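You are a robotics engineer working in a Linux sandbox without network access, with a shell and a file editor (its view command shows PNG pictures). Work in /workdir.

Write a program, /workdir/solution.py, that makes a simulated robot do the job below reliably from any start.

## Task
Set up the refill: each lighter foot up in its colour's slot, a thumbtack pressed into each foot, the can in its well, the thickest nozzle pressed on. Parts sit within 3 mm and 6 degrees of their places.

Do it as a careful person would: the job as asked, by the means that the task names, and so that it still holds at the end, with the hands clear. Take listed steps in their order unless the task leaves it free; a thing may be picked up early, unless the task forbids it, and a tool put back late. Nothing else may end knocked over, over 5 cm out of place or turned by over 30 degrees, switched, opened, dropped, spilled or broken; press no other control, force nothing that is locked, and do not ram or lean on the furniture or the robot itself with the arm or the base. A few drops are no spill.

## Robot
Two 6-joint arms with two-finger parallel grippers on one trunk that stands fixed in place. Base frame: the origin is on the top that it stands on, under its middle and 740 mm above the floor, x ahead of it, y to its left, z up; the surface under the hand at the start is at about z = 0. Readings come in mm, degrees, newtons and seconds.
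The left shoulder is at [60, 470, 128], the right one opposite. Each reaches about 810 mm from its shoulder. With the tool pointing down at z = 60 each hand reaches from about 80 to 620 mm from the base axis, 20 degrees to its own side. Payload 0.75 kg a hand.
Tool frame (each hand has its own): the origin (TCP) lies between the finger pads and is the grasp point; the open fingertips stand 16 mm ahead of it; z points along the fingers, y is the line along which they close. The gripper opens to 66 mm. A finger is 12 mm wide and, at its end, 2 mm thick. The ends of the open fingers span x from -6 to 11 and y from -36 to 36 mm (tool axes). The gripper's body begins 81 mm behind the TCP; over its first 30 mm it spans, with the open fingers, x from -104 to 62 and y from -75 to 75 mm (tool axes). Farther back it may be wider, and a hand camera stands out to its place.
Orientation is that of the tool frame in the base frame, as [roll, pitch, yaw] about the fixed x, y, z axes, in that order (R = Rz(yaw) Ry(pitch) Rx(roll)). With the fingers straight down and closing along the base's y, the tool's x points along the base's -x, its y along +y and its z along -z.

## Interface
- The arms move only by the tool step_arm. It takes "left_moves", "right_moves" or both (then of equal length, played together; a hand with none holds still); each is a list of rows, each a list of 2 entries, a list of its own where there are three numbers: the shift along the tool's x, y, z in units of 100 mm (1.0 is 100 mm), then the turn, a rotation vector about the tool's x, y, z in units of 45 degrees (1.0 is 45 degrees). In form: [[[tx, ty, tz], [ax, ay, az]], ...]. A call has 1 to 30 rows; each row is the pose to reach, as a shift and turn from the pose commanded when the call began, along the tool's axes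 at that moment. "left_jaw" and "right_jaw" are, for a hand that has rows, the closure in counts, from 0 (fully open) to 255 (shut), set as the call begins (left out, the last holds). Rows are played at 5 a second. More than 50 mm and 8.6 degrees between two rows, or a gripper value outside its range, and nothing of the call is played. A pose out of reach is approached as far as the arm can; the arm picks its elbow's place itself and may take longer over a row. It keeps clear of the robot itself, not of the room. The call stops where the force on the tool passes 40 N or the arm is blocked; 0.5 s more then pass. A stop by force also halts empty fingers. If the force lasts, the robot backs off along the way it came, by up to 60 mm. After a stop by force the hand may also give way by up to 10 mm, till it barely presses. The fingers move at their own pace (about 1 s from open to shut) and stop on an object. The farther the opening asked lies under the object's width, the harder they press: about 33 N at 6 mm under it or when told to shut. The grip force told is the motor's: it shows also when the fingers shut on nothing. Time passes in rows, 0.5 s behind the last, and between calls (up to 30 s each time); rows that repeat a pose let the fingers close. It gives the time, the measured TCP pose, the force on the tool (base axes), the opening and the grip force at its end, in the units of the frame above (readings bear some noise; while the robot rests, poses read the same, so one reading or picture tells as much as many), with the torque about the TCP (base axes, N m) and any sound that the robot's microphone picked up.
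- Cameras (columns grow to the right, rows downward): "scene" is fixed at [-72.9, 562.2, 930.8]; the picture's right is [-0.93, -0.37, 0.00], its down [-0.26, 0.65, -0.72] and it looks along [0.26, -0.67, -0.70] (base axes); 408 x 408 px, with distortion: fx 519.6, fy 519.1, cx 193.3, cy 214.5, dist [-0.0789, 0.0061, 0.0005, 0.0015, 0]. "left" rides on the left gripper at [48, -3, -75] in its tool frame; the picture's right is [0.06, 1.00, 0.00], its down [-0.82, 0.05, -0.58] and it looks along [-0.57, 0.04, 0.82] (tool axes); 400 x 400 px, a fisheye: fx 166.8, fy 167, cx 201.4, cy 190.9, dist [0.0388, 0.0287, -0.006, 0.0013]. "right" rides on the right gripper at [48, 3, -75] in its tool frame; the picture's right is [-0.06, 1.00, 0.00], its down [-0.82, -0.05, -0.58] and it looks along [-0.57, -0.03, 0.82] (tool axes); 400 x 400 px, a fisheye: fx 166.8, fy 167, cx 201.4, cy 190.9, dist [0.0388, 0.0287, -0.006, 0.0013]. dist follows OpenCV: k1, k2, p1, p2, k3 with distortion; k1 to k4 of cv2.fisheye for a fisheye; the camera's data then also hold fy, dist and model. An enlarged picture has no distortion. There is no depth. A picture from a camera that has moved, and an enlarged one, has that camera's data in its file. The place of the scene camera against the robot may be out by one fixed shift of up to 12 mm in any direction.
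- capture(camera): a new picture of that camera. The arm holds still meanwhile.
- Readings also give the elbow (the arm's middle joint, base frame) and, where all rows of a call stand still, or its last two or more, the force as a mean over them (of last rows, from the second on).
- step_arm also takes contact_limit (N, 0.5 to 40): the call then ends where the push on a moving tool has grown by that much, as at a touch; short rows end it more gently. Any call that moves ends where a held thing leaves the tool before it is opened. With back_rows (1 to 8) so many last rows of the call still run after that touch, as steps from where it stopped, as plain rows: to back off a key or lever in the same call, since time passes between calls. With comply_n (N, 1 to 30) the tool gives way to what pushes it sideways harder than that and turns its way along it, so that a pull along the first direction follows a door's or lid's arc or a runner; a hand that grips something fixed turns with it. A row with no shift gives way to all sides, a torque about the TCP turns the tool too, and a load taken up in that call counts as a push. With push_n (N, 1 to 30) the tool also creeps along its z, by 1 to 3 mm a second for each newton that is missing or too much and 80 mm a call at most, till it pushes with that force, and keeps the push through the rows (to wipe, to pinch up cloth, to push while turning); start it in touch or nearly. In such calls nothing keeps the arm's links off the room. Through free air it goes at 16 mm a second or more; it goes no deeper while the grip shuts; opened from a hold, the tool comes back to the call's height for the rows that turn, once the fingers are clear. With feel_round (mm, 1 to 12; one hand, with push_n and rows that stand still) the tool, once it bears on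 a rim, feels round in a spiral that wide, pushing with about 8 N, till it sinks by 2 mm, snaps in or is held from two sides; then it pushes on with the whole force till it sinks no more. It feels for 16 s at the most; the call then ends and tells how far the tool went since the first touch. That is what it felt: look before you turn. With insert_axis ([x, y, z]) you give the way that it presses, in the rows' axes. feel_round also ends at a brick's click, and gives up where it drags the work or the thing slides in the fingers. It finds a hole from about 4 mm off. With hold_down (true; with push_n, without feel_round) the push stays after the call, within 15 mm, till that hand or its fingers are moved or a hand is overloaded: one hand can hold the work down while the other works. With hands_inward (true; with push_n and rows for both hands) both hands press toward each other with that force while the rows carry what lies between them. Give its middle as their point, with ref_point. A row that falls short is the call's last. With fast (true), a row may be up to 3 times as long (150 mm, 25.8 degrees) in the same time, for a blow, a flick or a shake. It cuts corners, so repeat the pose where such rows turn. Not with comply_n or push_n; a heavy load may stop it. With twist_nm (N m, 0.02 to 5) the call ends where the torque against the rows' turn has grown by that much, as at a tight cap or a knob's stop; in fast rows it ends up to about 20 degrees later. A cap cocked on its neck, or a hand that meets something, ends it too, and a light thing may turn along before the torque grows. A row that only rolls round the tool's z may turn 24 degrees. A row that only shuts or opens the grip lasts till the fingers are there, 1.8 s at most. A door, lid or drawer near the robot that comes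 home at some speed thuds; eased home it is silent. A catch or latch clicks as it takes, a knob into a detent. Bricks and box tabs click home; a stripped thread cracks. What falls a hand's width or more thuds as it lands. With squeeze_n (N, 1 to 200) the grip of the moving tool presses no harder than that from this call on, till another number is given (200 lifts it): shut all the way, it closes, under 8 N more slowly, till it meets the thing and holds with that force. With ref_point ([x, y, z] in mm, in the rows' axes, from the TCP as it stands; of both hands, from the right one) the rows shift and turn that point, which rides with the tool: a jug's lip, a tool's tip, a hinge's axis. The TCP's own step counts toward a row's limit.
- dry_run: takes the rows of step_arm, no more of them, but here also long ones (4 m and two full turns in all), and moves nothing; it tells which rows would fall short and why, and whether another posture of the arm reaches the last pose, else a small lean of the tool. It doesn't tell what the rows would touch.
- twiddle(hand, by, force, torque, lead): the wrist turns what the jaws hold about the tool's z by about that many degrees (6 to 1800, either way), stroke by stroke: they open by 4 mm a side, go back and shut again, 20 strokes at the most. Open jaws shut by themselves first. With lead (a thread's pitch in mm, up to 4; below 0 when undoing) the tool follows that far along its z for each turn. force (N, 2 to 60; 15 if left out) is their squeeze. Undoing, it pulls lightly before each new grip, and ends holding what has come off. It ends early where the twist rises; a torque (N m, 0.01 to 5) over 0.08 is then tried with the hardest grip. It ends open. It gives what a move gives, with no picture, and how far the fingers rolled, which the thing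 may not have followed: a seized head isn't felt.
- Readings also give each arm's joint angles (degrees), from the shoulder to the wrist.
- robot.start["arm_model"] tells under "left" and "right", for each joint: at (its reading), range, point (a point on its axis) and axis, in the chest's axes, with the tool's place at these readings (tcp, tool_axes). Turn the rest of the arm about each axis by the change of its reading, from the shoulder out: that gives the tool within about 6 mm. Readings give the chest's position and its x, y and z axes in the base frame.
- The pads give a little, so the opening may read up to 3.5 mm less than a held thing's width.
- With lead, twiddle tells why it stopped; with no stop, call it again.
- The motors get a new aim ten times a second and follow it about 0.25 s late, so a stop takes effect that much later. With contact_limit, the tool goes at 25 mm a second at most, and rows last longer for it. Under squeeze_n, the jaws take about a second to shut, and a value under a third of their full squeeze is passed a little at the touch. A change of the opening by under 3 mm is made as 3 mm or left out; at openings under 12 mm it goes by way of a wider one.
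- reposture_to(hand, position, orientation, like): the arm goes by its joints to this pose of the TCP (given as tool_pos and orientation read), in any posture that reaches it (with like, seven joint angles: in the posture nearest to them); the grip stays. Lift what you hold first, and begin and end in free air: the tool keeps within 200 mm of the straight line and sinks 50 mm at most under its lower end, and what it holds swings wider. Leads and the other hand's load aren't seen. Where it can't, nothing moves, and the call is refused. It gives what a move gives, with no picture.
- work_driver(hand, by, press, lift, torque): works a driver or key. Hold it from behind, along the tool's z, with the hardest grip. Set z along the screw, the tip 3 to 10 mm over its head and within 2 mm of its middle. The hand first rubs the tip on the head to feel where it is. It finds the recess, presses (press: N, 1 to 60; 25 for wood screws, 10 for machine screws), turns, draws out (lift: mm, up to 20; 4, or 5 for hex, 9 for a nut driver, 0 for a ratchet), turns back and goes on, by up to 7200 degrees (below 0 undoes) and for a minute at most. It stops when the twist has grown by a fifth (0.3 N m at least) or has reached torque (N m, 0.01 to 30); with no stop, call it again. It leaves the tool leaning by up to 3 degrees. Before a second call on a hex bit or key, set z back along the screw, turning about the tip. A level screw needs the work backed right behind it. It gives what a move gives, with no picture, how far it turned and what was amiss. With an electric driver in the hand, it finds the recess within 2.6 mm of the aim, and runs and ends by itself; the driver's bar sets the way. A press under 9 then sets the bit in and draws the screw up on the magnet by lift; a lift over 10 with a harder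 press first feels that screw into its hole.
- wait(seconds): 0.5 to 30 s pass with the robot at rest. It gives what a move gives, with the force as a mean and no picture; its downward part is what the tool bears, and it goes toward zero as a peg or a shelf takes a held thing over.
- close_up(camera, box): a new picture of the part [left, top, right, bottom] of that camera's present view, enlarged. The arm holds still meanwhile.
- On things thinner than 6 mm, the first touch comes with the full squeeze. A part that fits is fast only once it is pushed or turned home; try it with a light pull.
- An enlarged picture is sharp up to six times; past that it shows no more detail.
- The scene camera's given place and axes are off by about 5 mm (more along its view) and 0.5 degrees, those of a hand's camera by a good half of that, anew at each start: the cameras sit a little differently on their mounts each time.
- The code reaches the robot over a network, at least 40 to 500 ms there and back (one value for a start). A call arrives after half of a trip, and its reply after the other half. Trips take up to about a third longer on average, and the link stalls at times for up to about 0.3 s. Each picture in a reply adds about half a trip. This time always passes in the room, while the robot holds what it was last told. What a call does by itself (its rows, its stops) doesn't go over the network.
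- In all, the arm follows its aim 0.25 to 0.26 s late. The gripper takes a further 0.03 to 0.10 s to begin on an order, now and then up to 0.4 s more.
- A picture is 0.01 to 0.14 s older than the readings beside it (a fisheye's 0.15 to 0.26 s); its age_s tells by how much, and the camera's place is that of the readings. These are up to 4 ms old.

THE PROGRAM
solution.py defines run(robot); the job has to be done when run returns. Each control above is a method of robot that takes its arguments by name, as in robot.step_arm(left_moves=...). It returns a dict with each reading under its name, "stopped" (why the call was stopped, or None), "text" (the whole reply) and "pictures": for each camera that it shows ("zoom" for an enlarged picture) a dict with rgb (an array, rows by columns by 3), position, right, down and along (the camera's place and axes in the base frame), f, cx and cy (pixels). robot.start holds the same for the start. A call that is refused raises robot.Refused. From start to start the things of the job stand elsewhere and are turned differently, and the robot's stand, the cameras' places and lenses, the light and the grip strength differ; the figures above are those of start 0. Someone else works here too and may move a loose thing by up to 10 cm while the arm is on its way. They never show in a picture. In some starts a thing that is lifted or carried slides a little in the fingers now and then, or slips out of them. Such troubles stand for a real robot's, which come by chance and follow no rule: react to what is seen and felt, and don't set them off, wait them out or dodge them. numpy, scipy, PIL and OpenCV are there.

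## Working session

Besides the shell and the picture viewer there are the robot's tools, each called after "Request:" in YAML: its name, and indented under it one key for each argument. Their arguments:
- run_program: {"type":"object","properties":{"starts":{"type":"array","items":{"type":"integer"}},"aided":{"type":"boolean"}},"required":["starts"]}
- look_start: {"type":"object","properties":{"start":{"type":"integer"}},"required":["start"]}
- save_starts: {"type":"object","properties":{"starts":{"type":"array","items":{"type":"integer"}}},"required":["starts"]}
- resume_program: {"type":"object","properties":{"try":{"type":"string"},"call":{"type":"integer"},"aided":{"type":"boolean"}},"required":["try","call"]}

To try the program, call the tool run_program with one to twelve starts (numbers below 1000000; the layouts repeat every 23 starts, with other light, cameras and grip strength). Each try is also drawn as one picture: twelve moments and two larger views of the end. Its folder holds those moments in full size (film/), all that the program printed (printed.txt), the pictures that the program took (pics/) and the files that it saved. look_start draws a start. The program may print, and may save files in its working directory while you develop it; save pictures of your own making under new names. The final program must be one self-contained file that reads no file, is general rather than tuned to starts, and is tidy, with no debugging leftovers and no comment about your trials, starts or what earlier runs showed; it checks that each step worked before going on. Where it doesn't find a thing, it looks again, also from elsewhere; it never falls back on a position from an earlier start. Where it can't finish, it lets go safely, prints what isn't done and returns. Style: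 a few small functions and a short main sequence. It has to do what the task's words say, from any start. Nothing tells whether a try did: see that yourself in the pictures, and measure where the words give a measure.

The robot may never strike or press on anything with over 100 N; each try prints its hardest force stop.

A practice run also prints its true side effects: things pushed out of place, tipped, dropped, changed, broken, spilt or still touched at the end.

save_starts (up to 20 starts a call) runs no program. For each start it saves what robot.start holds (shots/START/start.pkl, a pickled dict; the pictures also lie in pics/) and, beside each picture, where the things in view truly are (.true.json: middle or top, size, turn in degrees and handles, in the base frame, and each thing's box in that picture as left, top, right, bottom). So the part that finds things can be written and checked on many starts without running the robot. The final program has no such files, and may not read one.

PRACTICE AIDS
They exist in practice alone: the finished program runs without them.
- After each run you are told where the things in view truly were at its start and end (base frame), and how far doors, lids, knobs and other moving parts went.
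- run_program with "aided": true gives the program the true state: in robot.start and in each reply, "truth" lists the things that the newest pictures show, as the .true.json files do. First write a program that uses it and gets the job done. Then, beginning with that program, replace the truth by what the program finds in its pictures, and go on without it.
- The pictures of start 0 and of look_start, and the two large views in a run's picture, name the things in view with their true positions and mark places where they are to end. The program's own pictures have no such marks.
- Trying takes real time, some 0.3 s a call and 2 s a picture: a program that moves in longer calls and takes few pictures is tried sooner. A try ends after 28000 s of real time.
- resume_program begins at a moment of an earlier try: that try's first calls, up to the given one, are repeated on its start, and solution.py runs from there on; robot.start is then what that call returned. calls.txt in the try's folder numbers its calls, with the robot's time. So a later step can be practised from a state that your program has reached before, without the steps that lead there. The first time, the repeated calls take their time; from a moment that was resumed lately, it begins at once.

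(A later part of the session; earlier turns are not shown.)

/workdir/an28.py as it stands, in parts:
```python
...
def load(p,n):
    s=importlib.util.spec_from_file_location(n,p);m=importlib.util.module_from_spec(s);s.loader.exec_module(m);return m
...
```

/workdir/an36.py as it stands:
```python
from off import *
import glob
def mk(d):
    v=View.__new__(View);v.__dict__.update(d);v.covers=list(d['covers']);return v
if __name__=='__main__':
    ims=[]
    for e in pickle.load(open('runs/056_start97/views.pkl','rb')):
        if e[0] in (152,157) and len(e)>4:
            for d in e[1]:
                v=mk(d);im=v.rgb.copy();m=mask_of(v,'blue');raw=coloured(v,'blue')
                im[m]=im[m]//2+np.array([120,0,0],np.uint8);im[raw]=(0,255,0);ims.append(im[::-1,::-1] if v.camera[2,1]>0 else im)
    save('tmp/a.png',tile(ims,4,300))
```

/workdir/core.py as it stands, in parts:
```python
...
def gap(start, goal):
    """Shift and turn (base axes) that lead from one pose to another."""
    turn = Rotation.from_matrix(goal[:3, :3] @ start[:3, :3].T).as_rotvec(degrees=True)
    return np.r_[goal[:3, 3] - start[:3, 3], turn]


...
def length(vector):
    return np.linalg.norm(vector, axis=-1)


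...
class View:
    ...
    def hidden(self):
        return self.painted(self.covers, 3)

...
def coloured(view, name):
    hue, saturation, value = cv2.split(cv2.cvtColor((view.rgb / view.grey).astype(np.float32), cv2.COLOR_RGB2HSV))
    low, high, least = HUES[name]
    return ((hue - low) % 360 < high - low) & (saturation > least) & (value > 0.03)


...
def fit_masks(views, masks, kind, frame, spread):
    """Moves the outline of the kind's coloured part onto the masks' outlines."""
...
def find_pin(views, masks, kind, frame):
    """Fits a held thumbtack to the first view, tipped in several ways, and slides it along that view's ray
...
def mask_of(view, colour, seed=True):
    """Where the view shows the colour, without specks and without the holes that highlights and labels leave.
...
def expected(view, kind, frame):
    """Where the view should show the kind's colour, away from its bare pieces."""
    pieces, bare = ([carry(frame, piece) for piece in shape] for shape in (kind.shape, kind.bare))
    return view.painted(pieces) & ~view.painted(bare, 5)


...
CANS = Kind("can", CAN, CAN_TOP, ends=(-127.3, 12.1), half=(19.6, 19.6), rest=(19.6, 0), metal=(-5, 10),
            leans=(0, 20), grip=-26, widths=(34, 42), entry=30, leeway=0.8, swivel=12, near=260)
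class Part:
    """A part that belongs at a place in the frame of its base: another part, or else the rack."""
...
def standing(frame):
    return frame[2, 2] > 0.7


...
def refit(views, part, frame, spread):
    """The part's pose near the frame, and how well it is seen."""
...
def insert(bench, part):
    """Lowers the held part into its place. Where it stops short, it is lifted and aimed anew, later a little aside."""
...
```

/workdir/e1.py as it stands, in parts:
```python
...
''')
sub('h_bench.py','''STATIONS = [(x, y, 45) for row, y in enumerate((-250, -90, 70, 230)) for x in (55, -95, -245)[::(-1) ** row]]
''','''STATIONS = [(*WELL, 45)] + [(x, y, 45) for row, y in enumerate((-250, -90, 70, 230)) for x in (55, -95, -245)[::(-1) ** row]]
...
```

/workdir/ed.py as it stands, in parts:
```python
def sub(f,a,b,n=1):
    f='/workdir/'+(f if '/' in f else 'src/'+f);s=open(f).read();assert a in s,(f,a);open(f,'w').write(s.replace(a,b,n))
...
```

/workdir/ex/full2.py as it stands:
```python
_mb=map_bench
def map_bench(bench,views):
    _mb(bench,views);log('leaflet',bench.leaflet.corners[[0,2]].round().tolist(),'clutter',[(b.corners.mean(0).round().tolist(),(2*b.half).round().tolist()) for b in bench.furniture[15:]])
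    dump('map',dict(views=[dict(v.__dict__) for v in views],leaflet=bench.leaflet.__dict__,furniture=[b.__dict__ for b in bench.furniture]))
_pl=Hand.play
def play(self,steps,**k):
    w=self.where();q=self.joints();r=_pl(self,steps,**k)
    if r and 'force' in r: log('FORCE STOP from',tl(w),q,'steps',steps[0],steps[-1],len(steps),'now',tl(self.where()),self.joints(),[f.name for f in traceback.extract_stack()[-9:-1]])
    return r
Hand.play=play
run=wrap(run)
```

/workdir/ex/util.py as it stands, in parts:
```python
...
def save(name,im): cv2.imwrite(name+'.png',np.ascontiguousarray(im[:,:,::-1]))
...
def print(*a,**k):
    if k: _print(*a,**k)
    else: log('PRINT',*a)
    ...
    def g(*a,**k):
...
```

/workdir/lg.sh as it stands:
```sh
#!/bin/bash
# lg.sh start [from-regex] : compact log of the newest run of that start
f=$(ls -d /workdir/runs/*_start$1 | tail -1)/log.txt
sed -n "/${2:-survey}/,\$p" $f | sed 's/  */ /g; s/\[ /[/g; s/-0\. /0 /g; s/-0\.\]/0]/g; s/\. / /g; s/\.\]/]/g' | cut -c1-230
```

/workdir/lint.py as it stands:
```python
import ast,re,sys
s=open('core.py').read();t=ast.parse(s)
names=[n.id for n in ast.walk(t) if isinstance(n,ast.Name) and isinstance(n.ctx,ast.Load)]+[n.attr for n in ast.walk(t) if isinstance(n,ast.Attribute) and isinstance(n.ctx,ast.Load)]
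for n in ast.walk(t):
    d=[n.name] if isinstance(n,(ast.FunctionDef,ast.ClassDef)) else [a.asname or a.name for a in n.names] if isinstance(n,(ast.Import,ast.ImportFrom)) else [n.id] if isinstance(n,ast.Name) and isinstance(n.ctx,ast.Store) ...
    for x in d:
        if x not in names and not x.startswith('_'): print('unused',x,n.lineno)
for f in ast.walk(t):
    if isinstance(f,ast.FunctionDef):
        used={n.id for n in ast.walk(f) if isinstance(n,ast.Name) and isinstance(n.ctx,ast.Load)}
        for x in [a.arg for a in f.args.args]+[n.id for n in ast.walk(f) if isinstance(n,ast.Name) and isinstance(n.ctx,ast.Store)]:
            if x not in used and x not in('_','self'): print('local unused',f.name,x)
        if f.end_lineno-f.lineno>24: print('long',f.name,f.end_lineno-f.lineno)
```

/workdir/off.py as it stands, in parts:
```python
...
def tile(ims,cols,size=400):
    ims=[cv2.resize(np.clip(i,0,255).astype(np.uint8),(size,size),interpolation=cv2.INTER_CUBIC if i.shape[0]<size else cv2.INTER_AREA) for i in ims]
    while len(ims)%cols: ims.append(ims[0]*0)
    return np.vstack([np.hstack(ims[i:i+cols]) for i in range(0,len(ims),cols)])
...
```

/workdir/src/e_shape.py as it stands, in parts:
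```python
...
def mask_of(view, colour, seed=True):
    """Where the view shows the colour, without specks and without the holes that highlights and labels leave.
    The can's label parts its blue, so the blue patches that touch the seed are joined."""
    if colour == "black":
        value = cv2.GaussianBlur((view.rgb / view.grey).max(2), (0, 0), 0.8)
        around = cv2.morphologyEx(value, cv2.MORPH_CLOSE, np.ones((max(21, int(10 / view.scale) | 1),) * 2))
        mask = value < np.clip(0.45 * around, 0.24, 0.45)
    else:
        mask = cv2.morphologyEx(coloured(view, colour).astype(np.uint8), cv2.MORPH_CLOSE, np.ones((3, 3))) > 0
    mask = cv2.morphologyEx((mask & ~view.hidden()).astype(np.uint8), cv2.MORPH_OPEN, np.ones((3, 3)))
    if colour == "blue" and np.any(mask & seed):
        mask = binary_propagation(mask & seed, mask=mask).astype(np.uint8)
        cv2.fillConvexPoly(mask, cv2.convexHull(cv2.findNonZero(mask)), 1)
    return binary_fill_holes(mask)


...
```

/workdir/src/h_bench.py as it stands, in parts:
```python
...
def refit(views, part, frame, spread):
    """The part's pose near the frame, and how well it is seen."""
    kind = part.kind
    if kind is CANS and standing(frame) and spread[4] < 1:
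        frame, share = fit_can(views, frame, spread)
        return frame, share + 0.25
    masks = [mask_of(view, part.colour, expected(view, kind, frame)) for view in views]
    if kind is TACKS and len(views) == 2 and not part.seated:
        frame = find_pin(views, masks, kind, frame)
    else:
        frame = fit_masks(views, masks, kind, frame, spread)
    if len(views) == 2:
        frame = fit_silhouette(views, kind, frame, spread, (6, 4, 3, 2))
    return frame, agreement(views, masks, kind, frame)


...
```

Request:
run_program:
  starts: [124,120,147,111]

```text
start 124: the program ran to its end; ended at 2868 s after 1664 calls; force stops 0; side effects: none; picture: runs/061_start124/film.png
truly, at the start (base frame, mm): empty lighter middle [80.0, -272.0, 7.0], turned 13.0 degrees; empty lighter middle [161.0, -356.0, 7.0], turned 2.0 degrees; empty lighter middle [249.0, -388.0, 7.0], turned -1.0 degrees; small gas can middle [125.0, -93.0, 70.0], turned -105.0 degrees; thumbtack middle [259.0, -9.0, 4.0], turned -161.0 degrees; thumbtack middle [263.0, -93.0, 4.0], turned 166.0 degrees; burner tube middle [285.0, 295.0, 104.0], turned -90.0 degrees; wind shield middle [285.0, 295.0, 109.0], turned -90.0 degrees; burner leaflet middle [564.0, 325.0, 133.0], turned -90.0 degrees; scrap tray middle [215.0, 455.0, 9.0], turned -90.0 degrees; bench burner middle [285.0, 295.0, 38.0], turned -90.0 degrees; refill leaflet middle [539.0, -194.0, 133.0], turned -89.0 degrees; sooty jet middle [245.0, 165.0, 21.0], turned -90.0 degrees; new jet middle [205.0, 165.0, 21.0], turned -90.0 degrees
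truly, at the end (base frame, mm): empty lighter middle [312.0, -125.0, 47.0], turned 90.0 degrees; empty lighter middle [311.0, -175.0, 47.0], turned 91.0 degrees; empty lighter middle [311.0, -76.0, 47.0], turned 89.0 degrees; small gas can middle [306.0, -240.0, 76.0], turned -104.0 degrees; thumbtack middle [311.0, -76.0, 89.0], turned 166.0 degrees; thumbtack middle [311.0, -175.0, 90.0], turned -142.0 degrees; thumbtack middle [312.0, -125.0, 89.0], turned 135.0 degrees; thick adapter nozzle middle [306.0, -240.0, 146.0], turned -105.0 degrees; burner tube middle [285.0, 295.0, 104.0], turned -90.0 degrees; wind shield middle [285.0, 295.0, 109.0], turned -90.0 degrees; burner leaflet middle [564.0, 325.0, 133.0], turned -90.0 degrees; bench burner middle [285.0, 295.0, 38.0], turned -90.0 degrees; scrap tray middle [215.0, 455.0, 9.0], turned -90.0 degrees; thin adapter nozzle middle [195.0, -270.0, 20.0], turned -90.0 degrees; refill leaflet middle [539.0, -194.0, 133.0], turned -89.0 degrees; middling adapter nozzle middle [195.0, -190.0, 20.0], turned -90.0 degrees
truly, parts that move: light switch rocker turns from -7 (shut) to 7 (open) degrees: 7 at the start, 7 to 7 on the way, 7 at the end

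start 120: the program ran to its end; ended at 3351 s after 1742 calls; force stops 0; side effects: none; picture: runs/061_start120/film.png
truly, at the start (base frame, mm): empty lighter middle [171.0, -347.0, 7.0], turned -2.0 degrees; empty lighter middle [305.0, -470.0, 7.0], turned 23.0 degrees; empty lighter middle [381.0, -383.0, 7.0], turned -25.0 degrees; small gas can middle [290.0, -332.0, 70.0], turned -120.0 degrees; thumbtack middle [336.0, -28.0, 4.0], turned 86.0 degrees; thumbtack middle [194.0, -38.0, 4.0], turned -58.0 degrees; thick adapter nozzle middle [212.0, -227.0, 6.0], turned -112.0 degrees; sooty jet middle [295.0, 115.0, 21.0], turned -90.0 degrees; new jet middle [255.0, 115.0, 21.0], turned -90.0 degrees; burner tube middle [335.0, 245.0, 104.0], turned -90.0 degrees; wind shield middle [335.0, 245.0, 109.0], turned -90.0 degrees; thin adapter nozzle middle [245.0, -320.0, 20.0], turned -90.0 degrees; middling adapter nozzle middle [245.0, -240.0, 20.0], turned -90.0 degrees; bench burner middle [335.0, 245.0, 38.0], turned -90.0 degrees; refill leaflet middle [536.0, -328.0, 133.0], turned -91.0 degrees; burner leaflet middle [614.0, 275.0, 133.0], turned -90.0 degrees
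truly, at the end (base frame, mm): empty lighter middle [361.0, -175.0, 47.0], turned 91.0 degrees; empty lighter middle [361.0, -225.0, 47.0], turned 90.0 degrees; empty lighter middle [361.0, -124.0, 47.0], turned 90.0 degrees; small gas can middle [355.0, -290.0, 76.0], turned -166.0 degrees; thumbtack middle [361.0, -225.0, 89.0], turned -165.0 degrees; thumbtack middle [361.0, -124.0, 89.0], turned 106.0 degrees; thumbtack middle [361.0, -175.0, 89.0], turned 166.0 degrees; thick adapter nozzle middle [355.0, -290.0, 146.0], turned -107.0 degrees; burner tube middle [335.0, 245.0, 104.0], turned -90.0 degrees; wind shield middle [335.0, 245.0, 109.0], turned -90.0 degrees; scrap tray middle [265.0, 405.0, 9.0], turned -90.0 degrees; refill leaflet middle [536.0, -328.0, 133.0], turned -91.0 degrees; thin adapter nozzle middle [245.0, -320.0, 20.0], turned -90.0 degrees; bench burner middle [335.0, 245.0, 38.0], turned -90.0 degrees; burner leaflet middle [614.0, 275.0, 133.0], turned -90.0 degrees; middling adapter nozzle middle [245.0, -240.0, 20.0], turned -90.0 degrees
truly, parts that move: light switch rocker turns from -7 (shut) to 7 (open) degrees: 7 at the start, 7 to 7 on the way, 7 at the end

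start 147: the program ran to its end; ended at 3220 s after 1725 calls; force stops 0; side effects: none; picture: runs/061_start147/film.png
truly, at the start (base frame, mm): empty lighter middle [81.0, -272.0, 7.0], turned 13.0 degrees; empty lighter middle [161.0, -356.0, 7.0], turned 2.0 degrees; empty lighter middle [249.0, -388.0, 7.0], turned -1.0 degrees; small gas can middle [125.0, -93.0, 70.0], turned -105.0 degrees; thumbtack middle [259.0, -9.0, 4.0], turned -161.0 degrees; thumbtack middle [263.0, -92.0, 4.0], turned 166.0 degrees; thumbtack middle [235.0, -210.0, 4.0], turned 63.0 degrees; thick adapter nozzle middle [307.0, -46.0, 7.0], turned -93.0 degrees; burner tube middle [285.0, 295.0, 104.0], turned -90.0 degrees; wind shield middle [285.0, 295.0, 109.0], turned -90.0 degrees; burner leaflet middle [564.0, 325.0, 133.0], turned -90.0 degrees; bench burner middle [285.0, 295.0, 38.0], turned -90.0 degrees; scrap tray middle [215.0, 455.0, 9.0], turned -90.0 degrees; light switch rocker middle [686.0, -500.0, 453.0], turned to 7.0 degrees (shut -7.0, open 7.0); refill leaflet middle [539.0, -194.0, 133.0], turned -89.0 degrees; thin adapter nozzle middle [195.0, -270.0, 20.0], turned -90.0 degrees
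truly, at the end (base frame, mm): empty lighter middle [311.0, -125.0, 47.0], turned 90.0 degrees; empty lighter middle [311.0, -175.0, 47.0], turned 91.0 degrees; empty lighter middle [311.0, -75.0, 47.0], turned 92.0 degrees; small gas can middle [305.0, -240.0, 76.0], turned -107.0 degrees; thumbtack middle [311.0, -175.0, 89.0], turned 166.0 degrees; thumbtack middle [311.0, -75.0, 89.0], turned -76.0 degrees; thumbtack middle [311.0, -125.0, 89.0], turned -162.0 degrees; thick adapter nozzle middle [305.0, -240.0, 146.0], turned -129.0 degrees; burner tube middle [285.0, 295.0, 104.0], turned -90.0 degrees; wind shield middle [285.0, 295.0, 109.0], turned -90.0 degrees; burner leaflet middle [564.0, 325.0, 133.0], turned -90.0 degrees; bench burner middle [285.0, 295.0, 38.0], turned -90.0 degrees; scrap tray middle [215.0, 455.0, 9.0], turned -90.0 degrees; thin adapter nozzle middle [195.0, -270.0, 20.0], turned -90.0 degrees; refill leaflet middle [539.0, -194.0, 133.0], turned -89.0 degrees; middling adapter nozzle middle [195.0, -190.0, 20.0], turned -90.0 degrees
truly, parts that move: light switch rocker turns from -7 (shut) to 7 (open) degrees: 7 at the start, 7 to 7 on the way, 7 at the end

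start 111: the program ran to its end; ended at 3297 s after 1612 calls; force stops 0; side effects: none; picture: runs/061_start111/film.png
truly, at the start (base frame, mm): empty lighter middle [133.0, -287.0, 7.0], turned -15.0 degrees; empty lighter middle [308.0, -367.0, 7.0], turned -8.0 degrees; empty lighter middle [444.0, -322.0, 7.0], turned -17.0 degrees; small gas can middle [116.0, -66.0, 70.0], turned 162.0 degrees; thumbtack middle [407.0, 71.0, 4.0], turned 36.0 degrees; burner tube middle [335.0, 295.0, 104.0], turned -90.0 degrees; wind shield middle [335.0, 295.0, 109.0], turned -90.0 degrees; scrap tray middle [265.0, 455.0, 9.0], turned -90.0 degrees; bench burner middle [335.0, 295.0, 38.0], turned -90.0 degrees; burner leaflet middle [614.0, 325.0, 133.0], turned -90.0 degrees; sooty jet middle [295.0, 165.0, 21.0], turned -90.0 degrees; refill leaflet middle [601.0, -275.0, 133.0], turned -86.0 degrees; new jet middle [255.0, 165.0, 21.0], turned -90.0 degrees
truly, at the end (base frame, mm): empty lighter middle [361.0, -125.0, 47.0], turned 90.0 degrees; empty lighter middle [361.0, -175.0, 47.0], turned 91.0 degrees; empty lighter middle [362.0, -75.0, 47.0], turned 91.0 degrees; small gas can middle [355.0, -240.0, 76.0], turned 163.0 degrees; thumbtack middle [361.0, -125.0, 89.0], turned -162.0 degrees; thumbtack middle [361.0, -175.0, 89.0], turned -105.0 degrees; thumbtack middle [362.0, -75.0, 89.0], turned -137.0 degrees; thick adapter nozzle middle [355.0, -240.0, 146.0], turned -151.0 degrees; burner tube middle [335.0, 295.0, 104.0], turned -90.0 degrees; wind shield middle [335.0, 295.0, 109.0], turned -90.0 degrees; scrap tray middle [265.0, 455.0, 9.0], turned -90.0 degrees; bench burner middle [335.0, 295.0, 38.0], turned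 -90.0 degrees; burner leaflet middle [614.0, 325.0, 133.0], turned -90.0 degrees; refill leaflet middle [601.0, -275.0, 133.0], turned -86.0 degrees; sooty jet middle [295.0, 165.0, 21.0], turned -90.0 degrees; new jet middle [255.0, 165.0, 21.0], turned -90.0 degrees
truly, parts that move: light switch rocker turns from -7 (shut) to 7 (open) degrees: 7 at the start, 7 to 7 on the way, 7 at the end
```

```bash
cd /workdir; for s in 124 120 147 111; do echo == $s; ./lg.sh $s | grep -E "PRINT|FORCE|sweep" | cut -c1-200; ./lg.sh $s | grep -A1 " twist" | grep "=" | awk '{printf "%s ",$4}'; echo; done
```

```text
== 124
 573 #283 PRINT Trouble: the right hand has lost its hold.
 714 #367 sweep black nozzle
2868 #1664 PRINT The refill is set up.
1.68 0.15 -0.72 
== 120
2067 #1147 PRINT Trouble: the blue can doesn't sit well in the hand.
3351 #1742 PRINT The refill is set up.
0.19 0.72 -0.37 
== 147
 608 #300 sweep black nozzle
1906 #1024 PRINT Trouble: the green thumbtack on the yellow lighter isn't in the hand.
3220 #1725 PRINT The refill is set up.
0.69 0.03 2.00 
== 111
1201 #571 PRINT Trouble: the green thumbtack on the purple lighter isn't in the hand.
3297 #1612 PRINT The refill is set up.
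0.80 0.41 0.38 
```

```bash
cd /workdir; ./lg.sh 120 | grep -v SHORT | grep -B12 -A3 "PRINT Trouble" | cut -c1-190; echo; for s in 124 147 111; do ./lg.sh $s | grep -v SHORT | grep -B6 "PRINT Trouble" | cut -c1-170; echo; done
```

```text
2007 #1114 spot@103 ['[-259.8 36.8 127.3] tilt[0 0] yaw-0 0.92']
2012 #1118 refit@104 can [-260.6 38.1 127.3] tilt[0 0] yaw-0 0.76 moved [-0.8 1.3 0 ] dz0.0
2012 #1119 pick blue can <right open54>
2016 #1123 refit@105 can [-259.8 38.1 127.3] tilt[0 0] yaw-0 0.82 moved [0.8 0 0 ] dz0.0
2028 #1128 close_in 2 [0.7 -0.1 0.7] [-0.3 -0.1 0.1]
2030 #1129 grip 37.8/26N/4
2032 #1130 = None [-256 38 113] head-0 lean0 roll0 w37.8
2032 #1130 insert blue can
2056 #1142 refit@106 can [3.3 -71.8 179.8] tilt[-0.3 0.2] yaw-1 0.90 moved [0 0.5 -0.5] dz-0.5
2067 #1145 close_in 3 [0 0.1 0.7] [0 -0.1 -0.3]
2067 #1147 refit@108 can [-1.3 -74.8 166.1] tilt[-7.4 3.8] yaw1 0.50 moved [-1.5 0.4 0.6] dz-0.0
2067 #1147 !! the blue can doesn't sit well in the hand
2067 #1147 PRINT Trouble: the blue can doesn't sit well in the hand.
2083 #1152 spare_place blue can <right open54>
2083 #1154 = [-40 -240 127.3] tilt[0 0] yaw-0 
2094 #1162 push 8.6:2(0.8,-0.0) 5.6:2(0.2,0.3) 4.1:2(-0.1,1.4) 2.9:6 lat [0.1 1.4] F [2 -0.2 5.9] w 37.8

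 566 #279 = None [-48 76 22] head-26 lean26 roll0 w11.7
 566 #279 spare_place tack red lighter <right open38>
 566 #281 = [22 200 4.5] down0 
 573 #283 ** right stopped in row 19 (right hand): the held thing left the tool; thud [10.4 188.9 121 ] [-0.8 0.5 -0.6]
 573 #283 TRAVEL FAILED right [-56 74 53] head-30 lean27 roll0 now [10 189 121] head63 lean30 roll0 [62.4 23.9 82.7 -2 46.1 -30.2] goal [17 194 52] head64 lean26 roll0 th
 573 #283 !! the right hand has lost its hold
 573 #283 PRINT Trouble: the right hand has lost its hold.

1885 #1012 refit@73 thumbta [21.3 201 4.4] down-0 0.91 moved [-2.3 -1 0 ] dz0.0
1885 #1012 spot@74 ['[21.3 201 4.4] down-0 0.91']
1897 #1017 close_in 2 [0.2 0 0.2] [-0.2 0.2 -0.4]
1904 #1023 push 4.4:1(-0.1,-0.2) 4.2:1(-0.1,-0.2) 2.3:3(0.1,0.0) 0.8:2 -0.3:4 -0.3:7 lat [0 0.3] F [-3.2 -2.9 6.7] w 25.0
1906 #1024 grip 0.0/21N/8
1906 #1024 !! the green thumbtack on the yellow lighter isn't in the hand
1906 #1024 PRINT Trouble: the green thumbtack on the yellow lighter isn't in the hand.

1179 #557 close_in 3 [-0.3 0.4 -1 ] [0 0.3 0 ]
1188 #564 push 4.6:3(0.5,-0.4) 2.6:3(0.4,-0.0) 1.4:3(0.8,0.2) 0.4:3 -0.8:4 -2.4:5 -2.4:11 lat [0.3 0.3] F [-1.3 -2.5 10.7] w 34.2
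1192 #565 close_in 1 [0.5 0.3 2.4] [0.1 0 -0.2]
1196 #568 push 1.2:4(-0.5,-0.2) -0.1:5(0.0,0.2) -0.2:12(0.1,0.1) lat [0.1 0.1] F [-3 -4.8 12.5] w 33.3
1201 #571 grip 23.8/32N/5
1201 #571 !! the green thumbtack on the purple lighter isn't in the hand
1201 #571 PRINT Trouble: the green thumbtack on the purple lighter isn't in the hand.
```

```bash
cd /workdir && cat > an52.py <<'EOF'
from an36 import *
ims=[]
for e in pickle.load(open('runs/061_start120/views.pkl','rb')):
    if e[0] in (106,108) and len(e)>4:
        V=[mk(d) for d in e[1]]
        for v in V:
            im=np.clip(v.rgb*(150/np.mean(v.grey)),0,255).astype(np.uint8);m=mask_of(v,'blue',expected(v,CANS,e[4]));raw=coloured(v,'blue')
            im[m]=im[m]//2+np.array([120,0,0],np.uint8);im[raw]=(0,255,0);ims.append(im[::-1,::-1] if v.camera[2,1]>0 else im)
save('tmp/a.png',tile(ims,4,350))
EOF
python an52.py
```

```text
(no output)
```

View /workdir/tmp/a.png

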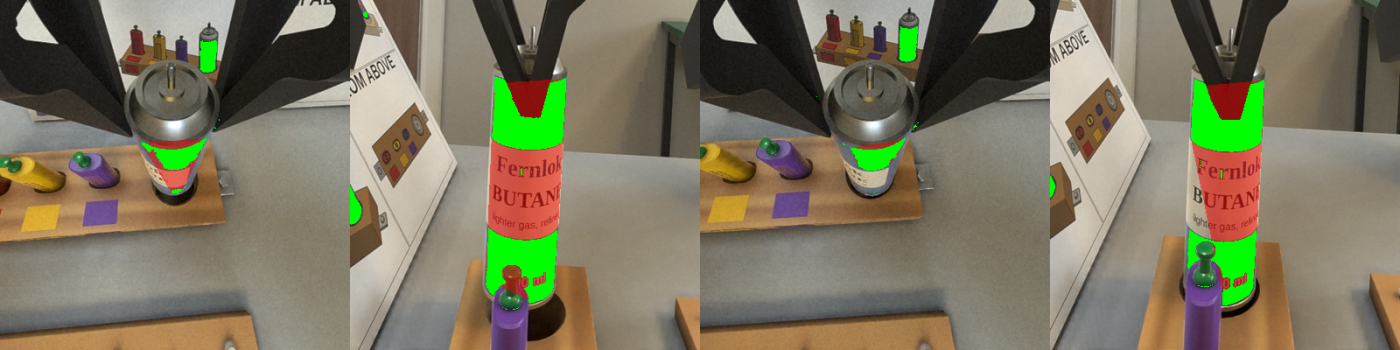

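```bash
cd /workdir && cp -r src tmp/src_061 && cat > /tmp/p8.py <<'EOF'
import sys;sys.path.insert(0,'/workdir')
from ed import *
sub('e_shape.py','''    mask = cv2.morphologyEx((mask & ~view.hidden()).astype(np.uint8), cv2.MORPH_OPEN, np.ones((3, 3)))
    if colour == "blue" and np.any(mask & seed):
        mask = binary_propagation(mask & seed, mask=mask).astype(np.uint8)
''','''    whole, mask = (cv2.morphologyEx(patches.astype(np.uint8), cv2.MORPH_OPEN, np.ones((3, 3)))
                   for patches in (mask, mask & ~view.hidden()))
    if colour == "blue" and np.any(mask & seed):
        mask = binary_propagation(mask & seed, mask=whole).astype(np.uint8)
''')
EOF
python /tmp/p8.py; ./build.sh ex/full2.py; cat > an45.py <<'EOF'
from an36 import *
p=Part(CANS,'blue',(0,0,0));R=[]
for f in sorted(glob.glob('runs/05[4-7]_*/views.pkl')+glob.glob('runs/061_*/views.pkl')):
    for e in pickle.load(open(f,'rb')):
        if len(e)>4 and e[2]=='can' and not (standing(e[4]) and e[5][4]<1):
            V=[mk(d) for d in e[1]];F,sc=refit(V,p,e[4],e[5]);g=gap(e[6],F);R.append((e[7],sc))
            if (length(g[:3])>.7 or length(g[3:])>1 or sc<e[7]-.04 or sc<.7) and '056_start97' not in f: print(f[5:17],e[0],len(V),'%.2f>%.2f'%(e[7],sc),g,'from guess',gap(e[4],F))
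print(len(R),np.mean(R,0),np.min(R,0))
EOF
timeout 550 python an45.py
```

```text
056_start101 110 2 0.84>0.85 [ 0.26  1.58  1.87 -0.81  0.17  0.  ] from guess [-1.18  0.62  1.61 -0.41 -0.13  0.  ]
061_start120 108 2 0.50>0.52 [ 0.04 -0.02  0.03  0.06  0.16 -0.  ] from guess [-1.51  0.37  0.6  -3.75 -7.4   0.21]
53 [0.87 0.9 ] [0.5  0.52]
```

```bash
cd /workdir && cp tmp/src_061/* src/ && cat > /tmp/p9.py <<'EOF'
import sys;sys.path.insert(0,'/workdir')
from ed import *
sub('h_bench.py','''        frame = find_pin(views, masks, kind, frame)
''','''        frame = find_pin(views, masks, kind, frame)
    elif kind is CANS:  # the hand that holds it sees little of its blue
        frame = fit_masks(views[-1:], masks[-1:], kind, frame, spread)
''')
EOF
python /tmp/p9.py; ./build.sh ex/full2.py; timeout 550 python an45.py
```

```text
061_start120 108 2 0.50>0.76 [ 1.65 -0.66 -0.11  3.96  7.71 -0.21] from guess [ 0.1  -0.28  0.46  0.14  0.15 -0.  ]
53 [0.87 0.9 ] [0.5  0.76]
```

```bash
cd /workdir && python lint.py; awk 'length>120' core.py; cp core.py solution.py; timeout 500 python mock.py 83; cp -r src tmp/src_062; cp core.py tmp/core_062.py; grep -n -i -E "open\(|pickle|import os|debug|start [0-9]|trial|TODO" solution.py; wc -l solution.py
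```

```text
unused run 1775
The refill is set up.
1783 solution.py
```

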